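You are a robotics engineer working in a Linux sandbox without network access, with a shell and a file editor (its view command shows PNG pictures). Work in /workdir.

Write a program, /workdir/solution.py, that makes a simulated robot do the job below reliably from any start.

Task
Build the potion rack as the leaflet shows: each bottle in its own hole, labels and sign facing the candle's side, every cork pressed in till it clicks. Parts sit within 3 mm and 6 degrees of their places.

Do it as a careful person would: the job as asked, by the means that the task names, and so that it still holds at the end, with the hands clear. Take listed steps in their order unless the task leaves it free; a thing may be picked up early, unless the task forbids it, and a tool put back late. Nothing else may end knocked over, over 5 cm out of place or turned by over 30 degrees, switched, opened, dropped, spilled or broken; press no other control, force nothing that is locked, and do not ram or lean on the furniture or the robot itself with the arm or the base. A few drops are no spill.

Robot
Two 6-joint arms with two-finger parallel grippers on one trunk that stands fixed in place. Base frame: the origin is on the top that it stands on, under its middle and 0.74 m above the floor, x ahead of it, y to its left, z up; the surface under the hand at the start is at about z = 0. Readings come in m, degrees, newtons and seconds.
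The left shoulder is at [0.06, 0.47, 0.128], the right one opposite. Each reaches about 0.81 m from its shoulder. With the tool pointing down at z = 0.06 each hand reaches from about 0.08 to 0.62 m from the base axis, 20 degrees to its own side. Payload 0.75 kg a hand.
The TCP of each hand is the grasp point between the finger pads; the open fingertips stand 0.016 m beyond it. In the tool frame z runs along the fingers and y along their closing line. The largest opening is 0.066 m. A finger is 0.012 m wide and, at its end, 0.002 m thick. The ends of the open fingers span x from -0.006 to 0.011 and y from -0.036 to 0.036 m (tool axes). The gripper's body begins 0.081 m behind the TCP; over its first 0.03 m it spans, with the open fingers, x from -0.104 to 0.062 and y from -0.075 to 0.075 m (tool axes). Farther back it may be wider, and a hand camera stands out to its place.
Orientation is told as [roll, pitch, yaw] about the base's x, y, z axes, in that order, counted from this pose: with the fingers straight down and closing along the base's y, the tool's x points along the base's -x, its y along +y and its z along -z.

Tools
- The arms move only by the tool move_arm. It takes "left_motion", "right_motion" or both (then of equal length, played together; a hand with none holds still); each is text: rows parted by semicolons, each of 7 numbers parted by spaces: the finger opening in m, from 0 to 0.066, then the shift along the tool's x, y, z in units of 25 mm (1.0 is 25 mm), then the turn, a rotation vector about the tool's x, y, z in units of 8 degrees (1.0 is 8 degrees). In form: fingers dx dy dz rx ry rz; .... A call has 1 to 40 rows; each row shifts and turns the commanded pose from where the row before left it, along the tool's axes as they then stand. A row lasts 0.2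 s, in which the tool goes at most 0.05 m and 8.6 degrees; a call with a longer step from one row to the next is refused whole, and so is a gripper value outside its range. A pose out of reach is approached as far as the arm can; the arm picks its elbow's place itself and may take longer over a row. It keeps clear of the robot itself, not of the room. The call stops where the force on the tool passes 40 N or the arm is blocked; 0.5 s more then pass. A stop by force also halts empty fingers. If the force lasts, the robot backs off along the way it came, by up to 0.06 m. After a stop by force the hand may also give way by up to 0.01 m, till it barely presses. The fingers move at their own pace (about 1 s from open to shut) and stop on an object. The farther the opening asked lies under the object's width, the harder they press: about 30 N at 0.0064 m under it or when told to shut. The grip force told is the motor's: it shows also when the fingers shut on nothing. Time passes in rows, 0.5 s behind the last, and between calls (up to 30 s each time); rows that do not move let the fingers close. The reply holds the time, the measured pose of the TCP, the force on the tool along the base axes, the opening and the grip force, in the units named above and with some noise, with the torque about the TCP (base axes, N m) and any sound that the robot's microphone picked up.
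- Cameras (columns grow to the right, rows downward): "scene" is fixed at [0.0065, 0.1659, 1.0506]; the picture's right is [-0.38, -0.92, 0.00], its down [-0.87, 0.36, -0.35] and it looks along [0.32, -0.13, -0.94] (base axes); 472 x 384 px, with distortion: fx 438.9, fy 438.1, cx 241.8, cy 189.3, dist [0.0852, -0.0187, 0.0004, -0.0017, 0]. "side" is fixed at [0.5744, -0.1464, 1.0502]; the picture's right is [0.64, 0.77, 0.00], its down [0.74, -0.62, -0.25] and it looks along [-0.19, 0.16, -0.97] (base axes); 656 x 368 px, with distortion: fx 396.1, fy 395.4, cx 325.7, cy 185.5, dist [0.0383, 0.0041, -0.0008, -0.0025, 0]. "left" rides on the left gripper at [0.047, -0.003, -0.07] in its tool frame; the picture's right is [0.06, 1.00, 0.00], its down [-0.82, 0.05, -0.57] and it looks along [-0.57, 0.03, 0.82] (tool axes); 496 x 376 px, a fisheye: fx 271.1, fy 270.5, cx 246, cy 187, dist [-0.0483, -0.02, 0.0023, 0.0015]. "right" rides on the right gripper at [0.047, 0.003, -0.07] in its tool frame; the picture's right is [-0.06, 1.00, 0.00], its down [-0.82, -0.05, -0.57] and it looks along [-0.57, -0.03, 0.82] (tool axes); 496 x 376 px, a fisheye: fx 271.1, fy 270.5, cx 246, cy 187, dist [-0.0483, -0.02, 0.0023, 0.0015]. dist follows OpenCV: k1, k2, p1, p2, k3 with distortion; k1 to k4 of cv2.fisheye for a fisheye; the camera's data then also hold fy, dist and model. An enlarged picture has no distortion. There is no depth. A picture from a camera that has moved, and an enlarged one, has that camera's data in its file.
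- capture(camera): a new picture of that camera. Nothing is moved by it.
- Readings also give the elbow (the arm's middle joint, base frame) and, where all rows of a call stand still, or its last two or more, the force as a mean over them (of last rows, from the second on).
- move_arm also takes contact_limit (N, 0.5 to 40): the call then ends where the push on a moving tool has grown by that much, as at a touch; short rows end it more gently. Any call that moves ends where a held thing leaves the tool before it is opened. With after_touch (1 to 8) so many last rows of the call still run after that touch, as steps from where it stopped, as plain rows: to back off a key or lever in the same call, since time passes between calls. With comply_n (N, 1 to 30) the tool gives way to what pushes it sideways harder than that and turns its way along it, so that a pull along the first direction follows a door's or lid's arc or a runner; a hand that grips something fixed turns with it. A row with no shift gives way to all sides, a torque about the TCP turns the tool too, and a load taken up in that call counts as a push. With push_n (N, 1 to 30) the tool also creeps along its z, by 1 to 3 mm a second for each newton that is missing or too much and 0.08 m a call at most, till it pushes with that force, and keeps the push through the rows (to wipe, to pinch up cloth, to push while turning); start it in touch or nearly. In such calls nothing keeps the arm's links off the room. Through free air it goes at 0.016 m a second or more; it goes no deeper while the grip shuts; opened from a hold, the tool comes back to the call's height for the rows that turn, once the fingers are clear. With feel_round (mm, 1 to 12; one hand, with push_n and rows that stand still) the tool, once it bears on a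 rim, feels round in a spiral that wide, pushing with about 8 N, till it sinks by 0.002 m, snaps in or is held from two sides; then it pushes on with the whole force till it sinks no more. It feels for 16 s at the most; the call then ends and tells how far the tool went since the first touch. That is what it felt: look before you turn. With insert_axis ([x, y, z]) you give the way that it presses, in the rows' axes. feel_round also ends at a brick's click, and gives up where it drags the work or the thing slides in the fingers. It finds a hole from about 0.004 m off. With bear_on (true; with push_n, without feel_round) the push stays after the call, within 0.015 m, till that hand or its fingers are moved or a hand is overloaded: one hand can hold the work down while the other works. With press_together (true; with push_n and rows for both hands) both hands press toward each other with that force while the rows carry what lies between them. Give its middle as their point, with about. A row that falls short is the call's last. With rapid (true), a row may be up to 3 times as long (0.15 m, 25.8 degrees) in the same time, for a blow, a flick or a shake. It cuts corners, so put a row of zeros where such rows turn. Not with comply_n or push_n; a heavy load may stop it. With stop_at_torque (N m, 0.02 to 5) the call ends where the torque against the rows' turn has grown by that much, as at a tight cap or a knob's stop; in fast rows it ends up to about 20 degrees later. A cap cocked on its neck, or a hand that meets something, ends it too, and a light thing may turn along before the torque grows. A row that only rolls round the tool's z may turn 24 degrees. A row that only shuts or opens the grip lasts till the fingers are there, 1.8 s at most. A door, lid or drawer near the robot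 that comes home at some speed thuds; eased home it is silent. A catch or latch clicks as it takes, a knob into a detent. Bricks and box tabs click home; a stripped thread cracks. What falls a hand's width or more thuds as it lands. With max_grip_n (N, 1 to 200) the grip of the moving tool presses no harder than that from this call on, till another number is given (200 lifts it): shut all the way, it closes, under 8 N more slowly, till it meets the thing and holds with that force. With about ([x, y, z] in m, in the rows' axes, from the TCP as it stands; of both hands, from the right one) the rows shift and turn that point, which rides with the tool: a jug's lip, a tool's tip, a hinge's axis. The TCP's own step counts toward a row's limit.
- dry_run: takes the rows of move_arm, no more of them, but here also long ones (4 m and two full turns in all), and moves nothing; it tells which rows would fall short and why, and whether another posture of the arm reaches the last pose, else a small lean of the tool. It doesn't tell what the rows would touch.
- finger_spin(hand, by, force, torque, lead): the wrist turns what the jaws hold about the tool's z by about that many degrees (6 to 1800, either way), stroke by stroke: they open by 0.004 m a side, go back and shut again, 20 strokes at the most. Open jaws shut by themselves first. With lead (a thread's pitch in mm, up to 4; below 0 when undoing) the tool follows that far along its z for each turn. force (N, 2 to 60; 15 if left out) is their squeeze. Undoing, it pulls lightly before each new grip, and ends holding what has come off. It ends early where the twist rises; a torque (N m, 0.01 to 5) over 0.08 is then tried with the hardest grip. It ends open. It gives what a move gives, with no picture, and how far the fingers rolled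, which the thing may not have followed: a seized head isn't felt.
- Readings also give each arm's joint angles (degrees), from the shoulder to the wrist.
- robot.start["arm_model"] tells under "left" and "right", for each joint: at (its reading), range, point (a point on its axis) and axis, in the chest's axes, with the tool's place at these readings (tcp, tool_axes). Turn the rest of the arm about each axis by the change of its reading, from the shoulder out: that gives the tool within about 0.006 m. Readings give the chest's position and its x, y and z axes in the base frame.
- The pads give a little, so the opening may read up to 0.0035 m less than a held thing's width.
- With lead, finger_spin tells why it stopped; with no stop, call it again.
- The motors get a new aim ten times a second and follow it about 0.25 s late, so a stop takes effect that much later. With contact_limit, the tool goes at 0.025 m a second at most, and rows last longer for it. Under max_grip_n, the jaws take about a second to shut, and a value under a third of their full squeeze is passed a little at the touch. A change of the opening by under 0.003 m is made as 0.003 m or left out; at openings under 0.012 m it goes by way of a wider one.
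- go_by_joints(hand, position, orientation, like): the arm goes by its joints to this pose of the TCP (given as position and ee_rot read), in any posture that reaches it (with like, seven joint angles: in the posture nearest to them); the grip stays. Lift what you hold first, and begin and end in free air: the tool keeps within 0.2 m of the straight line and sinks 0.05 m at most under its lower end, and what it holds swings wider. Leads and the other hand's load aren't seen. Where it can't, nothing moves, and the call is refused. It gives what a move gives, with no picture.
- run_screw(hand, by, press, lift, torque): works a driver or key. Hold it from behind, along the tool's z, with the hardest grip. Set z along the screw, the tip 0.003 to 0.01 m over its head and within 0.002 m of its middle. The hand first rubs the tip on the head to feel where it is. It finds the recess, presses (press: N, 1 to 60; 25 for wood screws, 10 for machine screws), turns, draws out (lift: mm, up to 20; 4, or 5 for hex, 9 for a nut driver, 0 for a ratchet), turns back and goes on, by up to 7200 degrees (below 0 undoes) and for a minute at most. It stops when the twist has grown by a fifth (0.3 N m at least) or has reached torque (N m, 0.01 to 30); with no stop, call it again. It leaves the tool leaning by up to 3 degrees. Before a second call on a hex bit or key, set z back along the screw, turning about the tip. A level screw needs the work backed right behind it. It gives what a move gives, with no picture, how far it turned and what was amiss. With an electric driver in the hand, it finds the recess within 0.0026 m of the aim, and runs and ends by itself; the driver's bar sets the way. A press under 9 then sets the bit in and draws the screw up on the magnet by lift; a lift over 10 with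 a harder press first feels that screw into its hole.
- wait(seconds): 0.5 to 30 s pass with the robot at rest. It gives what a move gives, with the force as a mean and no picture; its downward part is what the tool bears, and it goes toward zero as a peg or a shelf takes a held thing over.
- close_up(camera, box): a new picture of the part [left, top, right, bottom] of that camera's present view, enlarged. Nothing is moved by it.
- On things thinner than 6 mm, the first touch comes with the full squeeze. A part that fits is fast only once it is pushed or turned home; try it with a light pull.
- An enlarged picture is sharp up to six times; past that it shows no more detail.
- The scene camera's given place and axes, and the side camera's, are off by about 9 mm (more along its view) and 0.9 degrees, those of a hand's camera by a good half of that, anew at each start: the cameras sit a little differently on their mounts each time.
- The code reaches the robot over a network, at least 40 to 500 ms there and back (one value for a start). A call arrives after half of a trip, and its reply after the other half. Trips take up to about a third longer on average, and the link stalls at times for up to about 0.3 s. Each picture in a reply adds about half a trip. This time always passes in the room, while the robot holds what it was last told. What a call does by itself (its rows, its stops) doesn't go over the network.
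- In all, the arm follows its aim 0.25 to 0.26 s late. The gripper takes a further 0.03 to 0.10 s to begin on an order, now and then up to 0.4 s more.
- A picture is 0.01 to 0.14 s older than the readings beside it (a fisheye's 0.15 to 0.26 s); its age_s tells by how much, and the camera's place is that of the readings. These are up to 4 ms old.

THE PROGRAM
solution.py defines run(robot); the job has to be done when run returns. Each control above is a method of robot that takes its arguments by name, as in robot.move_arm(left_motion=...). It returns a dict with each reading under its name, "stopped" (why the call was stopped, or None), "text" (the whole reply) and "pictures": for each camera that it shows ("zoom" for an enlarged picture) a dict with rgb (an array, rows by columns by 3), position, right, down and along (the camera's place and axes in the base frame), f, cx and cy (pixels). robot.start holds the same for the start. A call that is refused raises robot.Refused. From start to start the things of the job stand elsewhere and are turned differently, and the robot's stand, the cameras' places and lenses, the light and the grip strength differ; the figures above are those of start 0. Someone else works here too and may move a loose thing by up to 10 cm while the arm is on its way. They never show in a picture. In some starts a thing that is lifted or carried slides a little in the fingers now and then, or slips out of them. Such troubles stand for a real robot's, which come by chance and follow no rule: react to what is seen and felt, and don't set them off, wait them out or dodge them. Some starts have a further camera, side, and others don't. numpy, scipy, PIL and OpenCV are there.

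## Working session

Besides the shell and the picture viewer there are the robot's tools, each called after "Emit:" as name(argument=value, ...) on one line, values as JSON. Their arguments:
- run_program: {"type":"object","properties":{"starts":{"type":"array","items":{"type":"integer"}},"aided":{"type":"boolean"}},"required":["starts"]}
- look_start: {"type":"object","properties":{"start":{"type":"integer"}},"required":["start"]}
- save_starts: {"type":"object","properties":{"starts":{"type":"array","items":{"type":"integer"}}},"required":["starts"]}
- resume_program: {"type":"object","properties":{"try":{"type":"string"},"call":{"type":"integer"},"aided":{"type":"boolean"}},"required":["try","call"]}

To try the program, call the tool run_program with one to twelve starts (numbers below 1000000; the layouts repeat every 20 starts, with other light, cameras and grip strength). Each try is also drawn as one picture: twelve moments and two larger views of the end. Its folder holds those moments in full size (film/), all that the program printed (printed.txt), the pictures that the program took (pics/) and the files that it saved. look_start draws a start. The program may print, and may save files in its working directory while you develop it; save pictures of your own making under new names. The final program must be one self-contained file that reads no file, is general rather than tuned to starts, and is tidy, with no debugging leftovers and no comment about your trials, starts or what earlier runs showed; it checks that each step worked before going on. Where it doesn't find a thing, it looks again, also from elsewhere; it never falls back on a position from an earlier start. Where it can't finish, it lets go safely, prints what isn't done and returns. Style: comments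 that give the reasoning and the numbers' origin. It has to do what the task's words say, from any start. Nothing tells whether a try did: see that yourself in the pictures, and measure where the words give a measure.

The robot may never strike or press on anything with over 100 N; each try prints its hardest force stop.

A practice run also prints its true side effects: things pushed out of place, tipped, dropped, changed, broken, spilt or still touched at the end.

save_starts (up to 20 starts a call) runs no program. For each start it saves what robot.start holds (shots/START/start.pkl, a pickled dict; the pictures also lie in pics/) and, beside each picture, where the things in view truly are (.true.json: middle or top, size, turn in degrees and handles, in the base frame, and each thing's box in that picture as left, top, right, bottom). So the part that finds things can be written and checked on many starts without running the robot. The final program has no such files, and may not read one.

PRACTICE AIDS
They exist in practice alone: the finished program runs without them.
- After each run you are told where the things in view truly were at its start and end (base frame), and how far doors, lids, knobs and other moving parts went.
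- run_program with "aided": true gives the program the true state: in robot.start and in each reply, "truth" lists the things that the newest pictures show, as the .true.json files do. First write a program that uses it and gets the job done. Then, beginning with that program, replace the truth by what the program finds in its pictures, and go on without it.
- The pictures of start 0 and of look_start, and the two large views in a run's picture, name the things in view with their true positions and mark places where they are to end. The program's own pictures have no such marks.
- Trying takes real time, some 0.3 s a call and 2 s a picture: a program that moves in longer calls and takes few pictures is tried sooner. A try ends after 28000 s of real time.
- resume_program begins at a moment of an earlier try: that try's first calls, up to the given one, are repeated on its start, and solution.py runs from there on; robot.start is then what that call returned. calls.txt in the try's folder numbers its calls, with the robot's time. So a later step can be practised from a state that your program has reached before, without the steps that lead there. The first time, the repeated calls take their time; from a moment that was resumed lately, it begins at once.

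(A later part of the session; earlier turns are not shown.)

```bash
cd /workdir && sed -n '/CHECKPOINT found/,$p' runs/050_start16/log.txt | cut -c1-250 | grep -v '^  File\|^    [a-z(~^]' | head -190
```

```text
CHECKPOINT found call 181
plan right end 3.01 [('right', [-0.0, 0.0], 0.0, 0.0, [350.0, -112.0, 12.0], 0)]
   pre right end 0.85 0.71 136 [-0.09 -0.31  0.31 -0.16 -0.29  0.22]
   at grasp [ 0.22  0.21  0.03  0.54  1.66 -1.21] 5 [-0.06  0.62  0.01 -1.5  -1.29 -4.64]
   missed 0.0224
  FAIL right end 193 the fingers missed the right end
plan right end 3.02 [('right', [-0.0, 0.0], 0.0, 0.0, [350.0, -112.0, 12.0], 0)]
   pre right end 0.86 0.73 143 [ 0.02  0.1  -0.03  0.25 -0.1  -0.25]
   at grasp [-0.21  0.15 -0.34  0.7  -0.81 -1.34] 7 [-0.02 -0.07 -0.05  0.82  0.16 -1.12]
   hold right end 0.73 0.65 [ 0.09  0.18  0.01 -0.41 -0.11 -0.38] 0.0048
plan right end 3.02 [('right', [0.0, -0.0], 0.0, 0.0, [350.0, -112.0, 12.0], 0)]
   rack right 1.0 [-0.03  0.    0.04 -0.23 -0.22 -0.06]
   rack left 1.0 [ 0.02 -0.02  0.04 -0.09  0.61  0.1 ]
   hold right end 0.86 0.77 [ 0.01  0.08  0.05  0.17 -0.02  0.17] 0.0048
      lined 2      sink [0.4 0.2 1.6] [1.  0.8 1.5] [ 0.3 -0.  -4. ] [-0.1  0.1 -5. ] [-1.1 -2.4  1.7]
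   hold right end 0.75 0.67 [ 0.04 -0.1   0.01 -0.02 -0.05 -0.24] 0.0048
   in [-0.39  0.15  0.03 -0.13  0.11 -5.26]
   down [-0.13  0.1   0.11 -0.19  0.34  0.07] [3.4 5.6 0.5]
   down 0 [-0.13  0.1   0.11 -0.19  0.34  0.07] [3.4 5.6 0.5]
   rack right 0.96 [-0.08  0.02 -0.04 -0.    0.09 -0.21]
   CHECK right end 0.79 0.7 [-0.   -0.15  0.44] [-0.5 -0.3  0.1]
CHECKPOINT right_end call 244
plan left end 3.1 [('left', [-0.0, 0.0], 0.0, 0.1, [351.0, 82.0, 12.0], 0)]
   pre left end 0.82 0.69 124 [ 0.04 -0.37 -0.15 -0.57 -0.06  0.71]
   at grasp [ 0.16 -0.03 -0.34  0.45 -1.   -0.14] 0 [ 0.16 -0.03 -0.34  0.45 -1.   -0.14]
   hold left end 0.95 0.84 [-0.03  0.4   0.01  0.29 -0.12  0.93] 0.0048
plan left end 3.12 [('left', [0.0, -0.0], 0.0, 0.1, [351.0, 82.0, 12.0], 0)]
   rack left 1.0 [ 0.04 -0.   -0.01 -0.14  0.05 -0.07]
   rack right 0.98 [ 0.01 -0.1  -0.26  0.71 -0.8   0.11]
   hold left end 0.88 0.79 [-0.05  0.06  0.04  0.49 -0.04  0.52] 0.0048
      lined 2      sink [ 0.4 -0.1  2.6] [ 0.4 -0.3  1.4] [-0.8  0.7 -2.6] [-0.7  0.7 -3. ] [-0.9  1.7 -7.5] [-2.   2.1  0.3]
   hold left end 0.63 0.61 [-0.63  0.18 -0.05 -0.27  0.6  -0.42] 0.0048
   in [-0.02  0.15 -0.06 -1.27  0.93 -7.88]
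   down [-0.    0.14 -0.12 -0.06 -0.45 -0.08] [-5.8  6.8 -0.2]
   down 0 [-0.    0.14 -0.12 -0.06 -0.45 -0.08] [-5.8  6.8 -0.2]
   rack left 0.95 [-0.05 -0.13 -0.14 -0.36  0.15 -0.04]
   CHECK left end 0.88 0.74 [0.16 0.04 0.03] [ 0.  -0.3 -0. ]
CHECKPOINT left_end call 288
plan shelf 4.88 [('right', [-0.0, 10.0], 0.6, 1.3, [350.0, -15.0, 39.0], 0)]
   pre shelf 0.8 0.75 449 [-0.01 -0.03  0.03  0.18  0.11 -0.14]
   at grasp [-0.03  0.29  0.21  0.87 -0.29 -0.37] 0 [-0.03  0.29  0.21  0.87 -0.29 -0.37]
   hold shelf 0.83 0.77 [-0.24  0.04  0.17  0.18 -0.03  0.18] 0.0134
plan shelf 4.23 [('right', [0.0, 10.0], 0.0, 1.2, [350.0, -15.0, 39.0], 0)]
   rack right 0.92 [-0.06 -0.08 -0.06  0.1  -0.03 -0.29]
   hold shelf 0.85 0.81 [-0.11 -0.07  0.06 -0.36  0.14 -0.26] 0.0134
   host right end 0.84 [-0.37 -0.08  0.02]
   host left end 0.95 [ 0.13 -0.21 -0.01]
      lined 10      sink [ 0.2 -0.3  2.8] [ 0.2 -0.1  3. ] [-0.2  0.9  0.5] [-0.   0.8  0.2] [0.1 1.4 0.1] [0.1 1.7 0.1] [-1.7 -3.2  5.4]
      lined 14      sink [ 0.3 -0.3  0.9] [-0.   0.2  1.3] [-0.4  0.7 -0.6] [ 0.   1.2 -3.8] [ 0.2  1.1 -8. ] [-4.1 -8.4 -2.7]
   hold shelf 0.84 0.78 [ 0.12  0.01  0.01  0.19  0.03 -0.24] 0.0134
   in [-0.77  0.36  0.17  0.5   0.92 -8.11]
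   down [ 0.21  0.18 -0.02 -0.05  1.86  0.91] [0.2 2.  2.7]
   down 7 [ 0.36 -0.24 -0.22  0.23  0.69  0.18] [ 1.4  6.6 10.7]
   rack right 0.58 [ 0.07 -0.04  0.06  0.49  0.7   1.21]
   CHECK shelf 0.93 0.82 [-0.17 -0.05 -0.16] [ 0.2 -0.1 -1.2]
CHECKPOINT shelf call 370
   pre green bottle 0.88 0.82 206 [-0.08 -0.03  0.04 -0.77 -1.09  0.14]
   strokes 0.37 0.011
   strokes 0.36 0.011
plan green bottle 3.32 [('left', [90.0, 0.0], 0.0, 0.3, [350.0, 54.0, 21.0], 0)]
   pre green bottle 0.89 0.79 220 [ 0.17 -0.15  0.09  0.32  1.13 -0.37]
   at grasp [-0.13  0.09 -0.11  1.05  1.06  0.86] 2 [-0.04  0.13 -0.31  0.04  0.45  0.06]
   hold green bottle 0.81 0.75 [ 0.09 -0.09 -0.01 -0.24 -0.08 -0.4 ] 0.0288
plan green bottle 3.33 [('left', [90.0, -0.0], 0.0, 0.3, [350.0, 54.0, 21.0], 0)]
   rack left 0.79 [-0.02  0.06  0.09  0.53  0.65  0.29]
   hold green bottle 0.79 0.73 [ 0.07  0.02 -0.01  0.39  0.05 -0.67] 0.0288
   host shelf 0.96 [ 0.07 -0.03 -0.03]
      lined 6      sink [ 0.2 -0.7  3. ] [ 1.6 -1.3  3.3] [ 1.3 -1.   1.4] [ 1.5 -0.5 -0.9] [ 1.5 -0.7 -1.4] [ 0.5  0.3 -6.7] [-0.5  0.3  0.9]
   hold green bottle 0.73 0.7 [-0.01 -0.   -0.   -0.17  0.04  0.42] 0.0288
   in [ 0.43  0.26 -0.04  0.33  0.5  -7.45]
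   down [ 0.28  0.07 -0.07 -0.09  1.67 -0.4 ] [ 0.8 -1.7  9.1]
   down 2 [-0.12  0.06  0.03  0.04 -0.39 -0.26] [-1.4  3.3  0.4]
   rack left 0.84 [-0.08 -0.2   0.12  0.97  0.31  0.02]
   CHECK green bottle 0.85 0.75 [0.28 0.15 0.04] [-0.3 -0.6  0.2]
CHECKPOINT green_bottle call 414
   pre purple bottle 0.86 0.78 202 [ 0.07  0.06  0.09 -0.34  0.97  0.02]
   strokes 0.59 0.473
   strokes 0.3 0.007
plan purple bottle 4.27 [('right', [90.0, -10.0], 0.1, 1.2, [350.0, 8.0, 21.0], 0)]
   pre purple bottle 0.85 0.75 206 [ 0.08 -0.08 -0.32 -0.43 -0.36  0.23]
   at grasp [ 0.1  -0.32 -0.05  0.32  0.29  0.34] 0 [ 0.1  -0.32 -0.05  0.32  0.29  0.34]
   hold purple bottle 0.83 0.77 [-0.28 -0.14  0.05 -0.1   0.12 -0.14] 0.0288
plan purple bottle 4.21 [('right', [90.0, -10.0], 0.0, 1.2, [350.0, 8.0, 21.0], 0)]
   rack right 0.93 [-0.    0.06  0.25  1.12  0.25  0.97]
   hold purple bottle 0.76 0.72 [-0.21  0.09  0.03  0.71  0.02 -0.47] 0.0288
   host shelf 1.0 [ 0.23 -0.07 -0.08]
      lined 4      sink [0.3 0.  1.2] [0.9 0.4 1.1] [ 1.2 -0.  -2. ] [ 0.1 -1.2 -8.9] [-6.4 -8.8 -3.4]
   hold purple bottle 0.73 0.68 [-0.14 -0.42  0.04 -0.97 -0.02  0.42] 0.0288
   in [-0.29  0.49  0.22  0.21 -0.38 -9.57]
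   down [ 0.05  0.13 -0.03  0.13 -0.75 -0.79] [5.8 8.1 2. ]
   down 1 [ 0.23 -0.07 -0.07  0.55  0.49 -0.81] [4.9 7.  0. ]
   rack right 0.88 [ 0.   -0.15  0.07  1.31 -0.23  0.11]
   CHECK purple bottle 0.75 0.72 [ 0.31  0.07 -0.03] [0.4 0.6 0. ]
CHECKPOINT purple_bottle call 450
   pre red bottle 0.87 0.78 204 [ 0.14 -0.11  0.76  0.64  1.08  0.58]
   strokes 0.5 0.011
   strokes 0.42 0.013
plan red bottle 6.77 [('left', [180.0, -10.0], 0.1, 0.2, [238.0, -15.0, 8.0], 0), ('right', [-90.0, 10.0], 0.1, 0.3, [350.0, -38.0, 21.0], 0)]
   pre red bottle 0.9 0.8 214 [-0.2   0.28 -0.34 -0.3  -0.7  -0.07]
   at grasp [-0.22  0.09 -0.43  1.46 -1.07 -1.82] 4 [-0.22  0.39 -0.32  0.17  0.12 -3.43]
   hold red bottle 0.76 0.71 [-0.11 -0.07  0.02 -0.36 -0.04 -0.03] 0.0288
plan red bottle 6.62 [('left', [-180.0, -10.0], 0.0, 0.2, [238.0, -15.0, 8.0], 0), ('right', [-90.0, 10.0], 0.1, 0.3, [350.0, -38.0, 21.0], 0)]
   hold red bottle 0.81 0.77 [-0.27 -0.02  0.06  0.09  0.17 -0.11] 0.0288
      lined 2      sink [ 0.3 -1.   3.1] [-0.5 -0.1  0.3] [-0.7 -0.3 -0.4] [-0.7 -0.2 -0.5] [0.  0.6 8.6]
   pre red bottle 0.88 0.81 209 [ 0.05 -0.1   0.29 -0.79 -0.58 -0.66]
plan red bottle 3.69 [('right', [-90.0, 0.0], 0.1, 0.6, [350.0, -38.0, 21.0], 0)]
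   pre red bottle 0.89 0.83 216 [-0.05  0.    0.08  0.14  0.47  0.71]
   at grasp [ 0.19  0.15  0.   -0.39  0.21 -0.83] 0 [ 0.19  0.15  0.   -0.39  0.21 -0.83]
   hold red bottle 0.85 0.8 [ 0.04  0.01  0.03 -0.18 -0.1   0.31] 0.0288
plan red bottle 3.6 [('right', [-90.0, -0.0], 0.0, 0.6, [350.0, -38.0, 21.0], 0)]
   rack right 0.81 [-0.05  0.11 -0.37  1.08 -0.01  1.06]
   hold red bottle 0.79 0.75 [ 0.07  0.08  0.01  0.31  0.09 -0.53] 0.0288
   host shelf 0.98 [ 0.33 -0.21 -0.07]
      lined 3      sink [0.6 0.5 3.7] [1.1 0.8 2.8] [ 1.   0.8 -0.6] [ 1.5  1.4 -1.3] [ 0.2  0.4 -7.3] [-2.4 -4.6 -0.7]
   hold red bottle 0.74 0.71 [ 0.06  0.17 -0.    0.04 -0.09  0.37] 0.0288
   in [-0.29  0.32  0.22  0.09  0.2  -9.05]
   down [-0.14  0.26 -0.24  0.47  0.56 -0.83] [1.4 2.2 5.7]
   down 2 [ 0.15  0.13 -0.27  0.4   0.72 -0.9 ] [4.8 8.1 3.4]
   rack right 0.71 [ 0.05 -0.   -0.21  1.34  0.17  0.18]
   CHECK red bottle 0.84 0.75 [-0.49 -0.16 -0.28] [0.5 0.2 0.3]
CHECKPOINT red_bottle call 514
plan blue bottle 3.05 [('right', [-90.0, 0.0], 0.0, 0.1, [350.0, -84.0, 21.0], 0)]
   pre blue bottle 0.85 0.78 207 [ 0.04  0.41  0.36 -0.   -1.05  0.52]
   at grasp [ 0.05 -0.45 -0.55  1.38  0.93  0.37] 3 [ 0.21 -0.58 -0.84  0.19  0.96  0.69]
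   hold blue bottle 0.8 0.73 [ 0.24 -0.5  -0.07 -0.64 -0.23  0.21] 0.0291
plan blue bottle 3.08 [('right', [-90.0, 0.0], 0.0, 0.1, [350.0, -84.0, 21.0], 0)]
   rack right 0.83 [-0.11  0.2  -0.38  1.25  0.15  0.79]
   hold blue bottle 0.8 0.75 [ 0.38  0.05 -0.1   0.36 -0.32 -0.84] 0.0291
   host shelf 0.97 [ 0.1  -0.06 -0.1 ]
      lined 4      sink [0.3 0.3 1.2] [ 0.5 -0.   1.1] [-0.1 -1.  -2.7] [-0.4 -1.5 -6.8] [-0.4  0.2  0.9]
   hold blue bottle 0.79 0.71 [ 0.33 -0.29 -0.08 -0.56 -0.28  0.55] 0.0291
   in [-0.8   0.54  0.33 -0.39 -2.18 -7.57]
   down [-0.28  0.23  0.17  0.12  0.08 -0.73] [1.7 2.6 8.6]
   down 0 [-0.28  0.23  0.17  0.12  0.08 -0.73] [1.7 2.6 8.6]
   rack right 0.7 [ 0.17  0.18 -0.45  1.25 -0.49  0.2 ]
   CHECK blue bottle 0.84 0.77 [-0.33 -0.31  0.38] [ 0.1  0.9 -0.1]
CHECKPOINT blue_bottle call 548
plan cork of the green bottle 18.08 [('left', [-0.0, -145.0], 1.2, 4.2, [238.0, -5.0, 17.0], 90), ('right', [-0.0, 38.0], 3.5, 3.2, [350.0, 54.0, 79.0], 0)]
   pre cork of the green bottle 0.95 0.84 196 [ 0.53  1.81 -0.51  0.71 -0.04  0.07]
   at grasp [-0.19 -0.25 -0.02  1.27 -0.34 -0.87] 1 [-0.17 -0.15 -0.02  0.67 -0.14 -0.77]
   hold cork of the green bottle 0.84 0.78 [-0.04 -0.13 -0.02  0.34 -0.11 -0.2 ] 0.0173
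plan cork of the green bottle 16.53 [('left', [-0.0, -145.0], 0.0, 3.8, [238.0, -5.0, 17.0], 90), ('right', [-0.0, 38.0], 3.5, 3.2, [350.0, 54.0, 79.0], 0)]
   hold cork of the green bottle 0.98 0.89 [-0.06  1.02 -0.03 -0.36 -0.17  0.35] 0.0173
      lined 17      sink [-0.2 -0.2  1.3] [-1.7 -0.  -0.5] [-1.   0.2 -2. ] [-1.4  0.3 -2.2] [-1.5  0.2 -2.4] [-0.4  1.9  8.5]
   pre cork of the green bottle 0.99 0.86 170 [ 1.95 -0.11 -0.15 -3.56  0.13 -1.69]
plan cork of the green bottle 11.89 [('right', [-0.0, 38.0], 5.7, 3.2, [350.0, 54.0, 79.0], 0)]
   pre cork of the green bottle 1.0 0.85 130 [-0.22 -0.07  0.15  1.16 -2.08  1.42]
   at grasp [ 0.57 -0.13  0.1   1.18  1.8   0.91] 6 [ 0.06 -0.1   0.11 -0.53  0.15 -0.64]
   hold cork of the green bottle 0.94 0.89 [ 0.01  0.01  0.   -0.45 -0.09  0.5 ] 0.0173
plan cork of the green bottle 6.16 [('right', [-0.0, 38.0], 0.0, 3.2, [350.0, 54.0, 79.0], 0)]
   rack right 0.94 [ 0.04 -0.22  0.3   1.16 -0.24  0.12]
   hold cork of the green bottle 0.97 0.94 [ 0.01  1.52  0.    1.39  0.11 -1.61] 0.0173
   host green bottle 1.0 [ 0.14 -0.13 -0.  ]
CHECKPOINT cork1h call 610
      lined 2      sink [-0.3  0.   2.1] [ 0.7 -0.3 -1.2] [-0.  -1.3 -6.2] [-1.7 -2.8  1. ]
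0.006186340008753843
   hold cork of the green bottle 1.0 0.96 [-0.    0.17 -0.   -0.46 -0.06  0.53] 0.0173
CHECKPOINT cork1m call 617
0 [-0.35 -0.09 -0.44  0.12 -0.99  0.7 ] [-2.7 -7.1  3.6] [-0.05, 0.07, -0.02] [ 0.02  0.32 -0.28  0.37 -0.15 -0.49] [  66.8   49.7   68.8  -23.8   38.7 -143.1]
1 [-0.09 -0.25 -0.5   0.86  0.15  0.63] [-2.3 -5.2  5.6] [-0.18, 0.11, -0.07] [ 0.07  0.09 -0.21  0.41 -0.15 -0.5 ] [  66.8   49.6   68.8  -24.    38.4 -142.8]
2 [ 0.16 -0.42 -0.56  1.1   1.3   0.76] [-0.9 -2.4  7. ] [-0.16, 0.09, -0.14] [ 0.09  0.06  0.24  0.39 -0.32 -0.43] [  66.9   49.5   68.7  -24.3   38.1 -142.4]
   hold cork of the green bottle 1.0 0.94 [-0.01 -0.05 -0.   -0.05 -0.08  0.04] 0.0173
3 [ 0.58 -0.78 -0.54  1.88  2.97  0.47] [ 0.2  1.5 12. ] [-0.13, 0.07, -0.1] [ 0.1   0.29  0.91  0.62 -0.19 -0.51] [  67.    49.4   68.9  -25.    37.3 -141.8]
4 [ 1.12 -1.13 -0.3   1.46  2.19  0.3 ] [ 2.9  6.3 12.7] [-0.06, 0.03, -0.13] [ 0.19  0.25  1.15  0.61  0.28 -0.23] [  66.9   49.9   70.   -25.6   36.1 -141.3]
5 [ 1.49 -1.33 -0.42  0.83  1.84  0.34] [ 3.5  7.3 15. ] [-0.04, 0.0, -0.07] [ 0.16  0.24  1.57  0.72  0.23 -0.39] [  67.    50.1   70.6  -26.2   35.4 -140.5]
   hold cork of the green bottle 0.97 0.89 [-0.    0.4  -0.    0.26 -0.04 -0.13] 0.0173
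6 [ 2.03 -1.78 -0.39  0.49  1.13  0.55] [ 3.9  6.2 16.3] [-0.02, 0.0, -0.05] [ 0.14  0.04  1.69  0.75  0.22 -0.36] [  67.1   50.4   71.3  -26.6   34.8 -140. ]
7 [ 2.36 -2.04 -0.27  0.17  0.39  0.73] [ 4.1  8.5 17.7] [-0.01, -0.01, -0.09] [ 0.13 -0.32  1.53  0.87  0.44 -0.35] [  67.1   50.8   72.   -27.1   34.1 -139.5]
8 [ 2.56 -2.14 -0.23  0.26  0.63  0.67] [ 2.   6.1 18.7] [-0.06, 0.01, -0.11] [ 0.13 -0.54  1.68  0.74  0.33 -0.15] [  67.1   50.8   72.2  -27.3   33.7 -139.4]
   hold cork of the green bottle 0.93 0.9 [ 0.01  1.08  0.    0.45  0.07 -0.18] 0.0173
9 [ 3.63 -3.02 -0.33  0.63  0.66  1.04] [ 1.3  5.9 20.2] [-0.08, 0.04, -0.11] [ 0.13 -0.83  1.65  0.83  0.36 -0.32] [  67.1   50.9   72.6  -27.7   33.2 -138.8]
10 [ 3.89 -3.19 -0.3   0.78  0.9   1.  ] [ 2.7  5.4 22. ] [-0.05, -0.03, -0.09] [ 0.13 -1.03  1.77  0.83  0.37 -0.25] [  67.1   51.    72.8  -28.1   32.8 -138.4]
11 [ 4.22 -3.44 -0.27  0.77  0.94  0.96] [ 2.6  6.4 24.2] [-0.08, -0.02, -0.08] [ 0.11 -1.26  1.8   1.04  0.49 -0.37] [  67.1   51.1   73.3  -28.8   32.1 -137.8]
   hold cork of the green bottle 0.91 0.88 [0.   0.82 0.   0.21 0.04 0.19] 0.0173
12 [ 5.   -4.25 -0.2   1.    1.28  0.91] [ 2.3  5.5 24.8] [-0.02, 0.0, -0.11] [ 0.1  -1.46  1.93  1.1   0.46 -0.28] [  67.1   51.2   73.6  -29.2   31.7 -137.4]
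13 [ 5.33 -4.37 -0.01  1.03  1.37  0.71] [ 1.5  7.  26.4] [-0.04, -0.04, -0.12] [ 0.17 -1.66  2.03  0.84  0.63  0.14] [  67.1   51.3   74.   -29.4   31.  -137.2]
   hold cork of the green bottle 0.93 0.89 [0.   0.85 0.   0.29 0.06 0.06] 0.0173
[ 5.88 -5.08 -0.11  1.16  1.4   0.84]
Traceback (most recent call last):
<run_path>.Done

CRASH Done() [('build', 1906), ('advance', 1878), ('set_in', 1847), ('cork_experiment', 2013)]
```

```bash
cd /workdir && sed -n '/CHECKPOINT cork1h/,/Traceback/p' runs/050_start7/log.txt | cut -c1-200; grep -h '\[[0-9]*\] ' runs/050_start*/log.txt | sed 's/\[[0-9]*\]//' | cut -c1-160 | sort | uniq -c | sort -rn | head; grep -c . runs/050_start7/log.txt;  grep 'at grasp\|lined\|CHECK ' runs/050_start7/log.txt | cut -c1-200
```

```text
CHECKPOINT cork1h call 502
      lined 6      sink [0.1 0.2 2.4] [ 0.3 -0.2  0.1] [ 0.2  0.  -3.8] [ 0.2 -0.1 -6.4] [-4.7  5.9 -0.1]
0.00636000887851014
   hold cork of the green bottle 1.0 0.98 [ 0.01 -0.07 -0.   -0.19  0.    0.63] 0.0172
CHECKPOINT cork1m call 514
0 [ 0.1   0.28 -0.18  0.79 -0.78  1.  ] [-1.  -0.4  5.6] [0.19, 0.09, -0.02] [ 0.11  0.07 -0.73 -0.05  0.34 -0.17] [ -53.5   51.4   63.9   -5.    71.7 -141.1]
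1 [-0.2   0.19 -0.17  1.52 -1.91  0.61] [ 2.4 -3.  13.3] [0.18, 0.15, -0.05] [ 0.05  0.23  0.01  0.05  0.05 -0.22] [ -53.4   51.3   63.9   -5.1   71.4 -141.1]
2 [-0.71 -0.2  -0.13  1.38 -1.72  0.54] [ 4.1 -4.5 15. ] [0.18, 0.09, -0.01] [ 0.05  0.05  0.23  0.05  0.29 -0.18] [ -53.4   51.9   64.8   -5.1   70.3 -141. ]
   hold cork of the green bottle 1.0 0.99 [ 0.02  0.    0.   -0.05 -0.01  0.14] 0.0172
3 [-1.22 -0.5  -0.09  1.01 -1.1   0.41] [ 4.2 -5.2 15.2] [0.03, 0.04, -0.05] [ 0.02 -0.23  0.3   0.13  0.51 -0.21] [ -53.4   52.4   65.8   -5.2   69.3 -140.9]
4 [-1.43 -0.7  -0.06  0.88 -0.89  0.32] [ 4.  -6.2 17.4] [0.1, 0.1, 0.01] [ 0.02 -0.34  0.67  0.08  0.32 -0.15] [ -53.4   52.7   66.3   -5.2   68.8 -140.9]
5 [-1.83 -0.99 -0.02  0.7  -0.66  0.35] [ 4.7 -7.  18.7] [0.07, 0.09, -0.02] [ 0.   -0.68  0.66  0.09  0.48 -0.14] [ -53.4   53.1   67.1   -5.2   68.  -140.9]
   hold cork of the green bottle 1.0 0.99 [ 0.   -0.08 -0.    0.   -0.02 -0.09] 0.0172
6 [-1.85 -1.06  0.09  0.45 -0.29  0.24] [ 4.4 -4.9 20.3] [0.09, 0.07, -0.04] [ 0.01 -0.9   0.85  0.04  0.23  0.02] [ -53.4   53.3   67.4   -5.2   67.7 -141. ]
7 [-2.16 -1.26  0.12  0.32 -0.22 -0.44] [ 4.7 -6.3 22.2] [0.08, 0.11, -0.03] [-0.01 -1.22  0.75  0.08  0.37  0.01] [ -53.4   53.6   68.    -5.2   67.  -141. ]
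8 [-2.46 -1.45  0.15  0.49 -0.55 -0.62] [ 3.8 -3.9 25.5] [0.14, 0.16, 0.02] [-0.03 -1.5   0.82  0.1   0.39  0.02] [ -53.4   53.7   68.4   -5.3   66.5 -140.9]
   hold cork of the green bottle 1.0 0.99 [-0.01 -1.17 -0.   -0.12 -0.04 -0.87] 0.0173
9 [-1.6  -1.62  0.2   0.57 -0.6   0.23] [ 4.  -4.3 27.9] [0.12, 0.2, -0.03] [-0.02 -1.74  0.99  0.12  0.34  0.07] [ -53.4   53.9   68.7   -5.3   65.9 -140.9]
10 [-1.8  -1.82  0.23  0.54 -0.69  0.15] [ 2.9 -4.5 29.4] [0.13, 0.23, -0.03] [ 0.02 -1.9   1.27  0.06  0.17  0.17] [ -53.5   54.1   69.1   -5.3   65.5 -140.9]
11 [-2.21 -2.    0.27  0.51 -0.85  0.18] [ 3.4 -4.9 32. ] [0.14, 0.22, -0.07] [ 0.02 -2.17  1.39  0.16  0.23  0.18] [ -53.4   54.4   69.6   -5.4   64.8 -140.9]
   hold cork of the green bottle 1.0 0.99 [-0.01 -0.04 -0.    0.04 -0.02 -0.1 ] 0.0173
12 [-2.58 -2.28  0.12  0.48 -1.04  0.21] [ 4.3 -5.2 33.8] [0.13, 0.25, -0.08] [ 0.06 -2.44  1.48  0.2   0.35  0.05] [ -53.4   54.7   70.2   -5.5   64.1 -140.6]
13 [-2.89 -2.47  0.16  0.55 -1.16  0.23] [ 3.3 -5.7 36.4] [0.12, 0.27, -0.04] [ 0.1  -2.61  1.77  0.21  0.25  0.14] [ -53.4   54.9   70.6   -5.5   63.5 -140.6]
   hold cork of the green bottle 1.0 0.99 [-0.01 -0.05 -0.   -0.01 -0.01  0.  ] 0.0173
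[-3.01 -2.49  0.21  0.45 -1.22  0.24]
Traceback (most recent call last):
257
   at grasp [ 0.04 -0.14 -0.16  0.01  0.62 -0.2 ] 0 [ 0.04 -0.14 -0.16  0.01  0.62 -0.2 ]
      lined 2      sink [0.7 0.3 3.7] [-0.4 -0.6  0.5] [-0.7 -0.8 -1.7] [-0.9 -1.  -5.5] [-2.3 -3.2  0. ]
   CHECK right end 0.78 0.7 [-0.05 -0.17 -0.06] [0.1 0.3 0. ]
   at grasp [ 0.14 -0.07  0.03 -0.95  0.14  0.91] 0 [ 0.14 -0.07  0.03 -0.95  0.14  0.91]
      lined 12      sink [-0.3 -0.2  1.6] [ 0.9 -0.8  1.8] [ 0.2 -0.3  0.3] [ 0.1 -0.1 -2.8] [-0.3  0.6 -7.2] [-4.3  6.  -2.4]
   CHECK left end 0.84 0.74 [ 0.1  -0.14 -0.05] [ 0.  -0.4 -0.1]
   at grasp [-0.15 -0.13 -0.24  0.43 -0.18 -1.04] 0 [-0.15 -0.13 -0.24  0.43 -0.18 -1.04]
      lined 2      sink [ 0.1 -0.3  2.4] [-0.2 -0.1  1.9] [-0.3 -0.   1.3] [-0.6 -0.2 -2.2] [-1.6  0.2 -5. ] [-1.3 -3.1 -1. ]
   CHECK shelf 0.94 0.84 [-0.06 -0.07  0.11] [-0.5  0.1 -0.5]
   at grasp [ 0.13 -0.19 -0.12 -0.09  1.04 -0.49] 0 [ 0.13 -0.19 -0.12 -0.09  1.04 -0.49]
      lined 13      sink [ 0.  -0.1  0.7] [-1.2  0.9 -4. ] [-1.5  1.4 -8.4] [-1.5  4.7 -0.7]
   CHECK green bottle 0.83 0.72 [ 0.24 -0.15  0.19] [ 0.4 -0.8  0.7]
   at grasp [ 0.01  0.02 -0.2  -0.75 -0.64  0.  ] 0 [ 0.01  0.02 -0.2  -0.75 -0.64  0.  ]
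      lined 0      sink [0.1 0.2 1.8] [0.4 0.5 1.1] [-0.4 -0.5  0.8] [-0.4 -0.3 -0.9] [-0.1  0.3 -2.7] [-1.2 -1.6 -7.9] [-2.3 -4.7 -1.6]
   CHECK purple bottle 0.77 0.72 [ 0.28  0.06 -0.19] [ 0.8  0.5 -0. ]
   at grasp [ 0.17  0.03 -0.1   1.15  0.4  -1.51] 9 [-0.27 -0.15  0.07 -0.26  0.7   0.37]
      lined 15      sink [0.  0.1 0.7] [-0.1 -0.1  1. ] [-0.2 -0.1  0.8] [-0.4  0.3 -2.8] [-0.7  0.4 -5.8] [-1.1  1.9  1.4]
   CHECK red bottle 0.79 0.72 [-0.06 -0.51  0.18] [-0.1 -0.2  0.3]
   at grasp [ 0.31  0.01 -0.17  1.12  0.27  1.51] 1 [ 0.31  0.01 -0.18  0.82 -0.34  0.1 ]
      lined 2      sink [0.4 0.2 3.1] [ 1.1 -0.4  0.5] [ 0.4 -1.9 -4.4] [ 0.2 -2.2 -9.1] [-1.7 -2.   1.1]
   CHECK blue bottle 0.85 0.79 [-0.47  0.04 -0.03] [-0.   0.7  0.6]
   at grasp [-0.01  0.35  0.01 -1.03  0.66 -2.  ] 6 [-0.23  0.14  0.01 -0.53 -0.14 -1.11]
      lined 6      sink [0.1 0.2 2.4] [ 0.3 -0.2  0.1] [ 0.2  0.  -3.8] [ 0.2 -0.1 -6.4] [-4.7  5.9 -0.1]
```

```bash
cd /workdir && ls && wc -l src/*.py dev/*.py && cat build.py && cat dev/hooks.py && cat dev/e13.py
```

```text
build.py
dev
mont.py
ov.py
pics
runs
shots
show.py
solution.py
src
start0
summ.py
summ.txt
summ2.py
   110 src/10_math.py
   112 src/20_shapes.py
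    94 src/30_parts.py
   235 src/40_vision.py
   252 src/50_arm.py
    61 src/55_calibrate.py
   126 src/60_room.py
    84 src/62_kinds.py
    94 src/70_bench.py
    91 src/71_start.py
   119 src/72_plan.py
   216 src/73_search.py
   256 src/75_hands.py
    60 src/80_job.py
    18 dev/a1.py
    13 dev/a2.py
    32 dev/a3.py
     6 dev/a4.py
    15 dev/c1.py
    19 dev/c2.py
    38 dev/col.py
    30 dev/e1.py
    25 dev/e10.py
     5 dev/e11.py
    13 dev/e12.py
    13 dev/e13.py
    35 dev/e2.py
    16 dev/e3.py
    12 dev/e4.py
     7 dev/e5.py
    17 dev/e6.py
    22 dev/e7.py
     3 dev/e8.py
    24 dev/e9.py
     5 dev/ed.py
    47 dev/f1.py
    19 dev/g1.py
    27 dev/g2.py
    77 dev/hooks.py
    35 dev/kin.py
    49 dev/lib.py
    14 dev/m1.py
    10 dev/m2.py
    18 dev/meas.py
     9 dev/r1.py
     8 dev/r2.py
    32 dev/r3.py
    43 dev/rect.py
     3 dev/s1.py
    28 dev/s2.py
     8 dev/s3.py
    15 dev/s4.py
    28 dev/s5.py
    18 dev/s6.py
    11 dev/s7.py
    17 dev/s8.py
    17 dev/s9.py
     8 dev/t1.py
    15 dev/w1.py
    54 dev/x_base.py
  2888 total
import glob,sys
parts=[open(f).read() for f in sorted(glob.glob('/workdir/src/*.py'))]+[open('/workdir/dev/'+f).read() for f in sys.argv[1:]]
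if 'hooks.py' in sys.argv: parts.append('run=guarded(run)\n')
open('/workdir/solution.py','w').write('\n'.join(parts))
import pickle, os, time
np.set_printoptions(precision=3,suppress=True,linewidth=200)
import builtins
_LOGF=open('log.txt','w')
def print(*a,**k): builtins.print(*a,**k,file=_LOGF,flush=True)
def say(*a): builtins.print(*a); print(*a)
def fmt(d): return np.r_[np.degrees(d[:3]),d[3:]*1000].round(2)
class Spy:
    def __init__(s,robot,n=0): s.r=robot; s.n=n; s.start=robot.start; s.Refused=robot.Refused; s.truth={}; s.last=robot.start
    def __getattr__(s,name):
        def call(**k):
            r=getattr(s.r,name)(**k); s.n+=1; s.last=r
            if r.get('stopped'): print('   [%d] STOP %s'%(s.n,r['stopped'][:150]))
            snd=[l for l in r['text'].split('\n') if not re.match(r'(clock|left|right|chest|[0-9.]+ times|taken)',l) and l.strip() and l!=r.get('stopped')]
            if snd: print('   [%d]'%s.n,str(snd)[:200])
            return r
        return call
SPY=[None]; FITS=[]
def draw(view,fits,label=''):
    im=np.clip(view.rgb,0,255).astype('u1').copy()
    for f in fits:
        k=0
        for o in f.outlines:
            if o.view is view:
                for p,ok in zip(view.project(apply(f.T,o.local)),f.found[k:k+len(o)]):
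                    cv2.circle(im,tuple((p*8).astype(int).tolist()),7,(0,255,0) if ok else (255,0,255),-1,cv2.LINE_AA,3)
            k+=len(o)
    cv2.putText(im,label,(4,16),0,.55,(255,255,0),1,cv2.LINE_AA)
    return im
def snap(fit,label,view=None):
    os.makedirs('ov',exist_ok=True); FITS.append(0)
    v=view or (fit.outlines[0].view if fit.outlines else None)
    if v is not None: cv2.imwrite('ov/%03d_%s.jpg'%(SPY[0].n,label.replace(' ','_')),draw(v,[fit] if fit else [],'%d %s %.2f'%(SPY[0].n,label,fit.support if fit else 0))[...,::-1])
def truth(name,near=None):
    tr=[t for t in (SPY[0].last.get('truth') or []) if name in t['name']]
    if near is not None: tr=sorted(tr,key=lambda t:np.linalg.norm(np.array(t['centre'])-near))[:1]
    return [(t['centre'],t['yaw'],t['tilt']) for t in tr]
def state_of(b):
    return dict(n=SPY[0].n,plinth=b.plinth,rack=b.rack,arms=[{k:(v.name if k=='held' and v is not None else tuple(v) if k=='grasp' and v is not None else v) for k,v in a.__dict__.items() if k not in('robot','calibration')} for a in b.arms],
        parts=[{k:v for k,v in p.__dict__.items() if k not in('kind','shape','hosts','place')} for p in b.parts],extra=getattr(b,'extra',None))
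def checkpoint(b,name):
    pickle.dump(state_of(b),open('ck_%s.pkl'%name,'wb')); print('CHECKPOINT',name,'call',SPY[0].n)
def restore(robot,path):
    S=pickle.load(open(path,'rb')); SPY[0]=robot=Spy(robot,S['n']); b=Bench.__new__(Bench); b.lay_out(S['plinth']); b.arms=[]; b.extra=S['extra']; b.rack=S['rack']
    for p,d in zip(b.parts,S['parts']): p.__dict__.update(d)
    for d in S['arms']:
        a=Arm.__new__(Arm); a.__dict__.update(d); a.robot=robot; a.grasp=Grasp(*d['grasp']) if d.get('grasp') else None; a.held=([p for p in b.parts if p.name==d['held']]+[None])[0]; b.arms.append(a)
    return b
def part(b,name): return [p for p in b.parts if p.name==name][0]
def said(a): return ' | '.join(l for l in a.reply['text'].split('\n') if not re.match(r'(clock|left_|right_|chest)',l))[:300]
import re
_locate=locate; LOG=[]
def _name(s):
    for n,x in dict(PLINTH=PLINTH,SHELF=SHELF,END=END,SIGN=SIGN,CORK=CORK,CANDLE=CANDLE,BOARD=BOARD,BOTTLE=BOTTLE).items():
        if s is x: return n
    return s.__dict__
def locate(shape,guess,cov,views,others=(),starts=None,keep=3):
    f=_locate(shape,guess,cov,views,others,starts,keep)
    if not isinstance(_name(shape),str) and len(shape.edges)>2000 or shape is KIT: return f
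    os.makedirs('log',exist_ok=True); LOG.append(0); import sys
    pickle.dump(dict(n=SPY[0].n,by=sys._getframe(1).f_code.co_name,shape=_name(shape),guess=guess,cov=cov,views=[(v.picture,v.T,v.white,v.scale) for v in views],others=[(_name(s),T) for s,T in others],starts=starts,keep=keep,T=f.T,support=f.support),open('log/%04d_%03d.pkl'%(len(LOG),SPY[0].n),'wb'))
    return f

def profiled(f):
    def run(robot):
        import cProfile,pstats; p=cProfile.Profile()
        try: p.runcall(f,robot)
        finally: pstats.Stats(p,stream=open('prof.txt','w')).sort_stats('cumtime').print_stats(45)
    return run

def guarded(f):
    def run(robot):
        import traceback
        try: f(robot)
        except Exception as e:
            print(traceback.format_exc()); say('CRASH',repr(e)[:200],[(x.name,x.lineno) for x in traceback.extract_tb(e.__traceback__)[-4:]])
    return run
class Done(Exception): pass
def cork_experiment(b,arm,turned):
    p=arm.held; goal=sight_place(b,arm)@turned; b.extra=goal; checkpoint(b,'cork1h')
    mouth=raised(goal,p.kind.entry); print(lower(arm,mouth,4.5*MM)); measure_hold(b,arm); checkpoint(b,'cork1m')
    tip=arm.hold[:3,3]
    for i in range(14):
        e=goal[:3,3]-apply(arm.T,tip); aim=shift(e[0],e[1],-3*MM)@arm.aim
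        s=arm.play([aim,aim]); print(i,fmt(gap(arm.T@arm.hold,goal)),arm.force,arm.reply[arm.side+'_wrist_torque'],(arm.backward(arm.aim)-arm.q).round(2),arm.q.round(1))
        if i%3==2: measure_hold(b,arm)
        if s or 'click' in arm.reply['text']: break
    measure_hold(b,arm); print(fmt(gap(arm.T@arm.hold,goal))); raise Done()
def run(robot):
    SPY[0]=robot=Spy(robot); b=Bench(robot); prepare(b); checkpoint(b,'found'); build(b)
```

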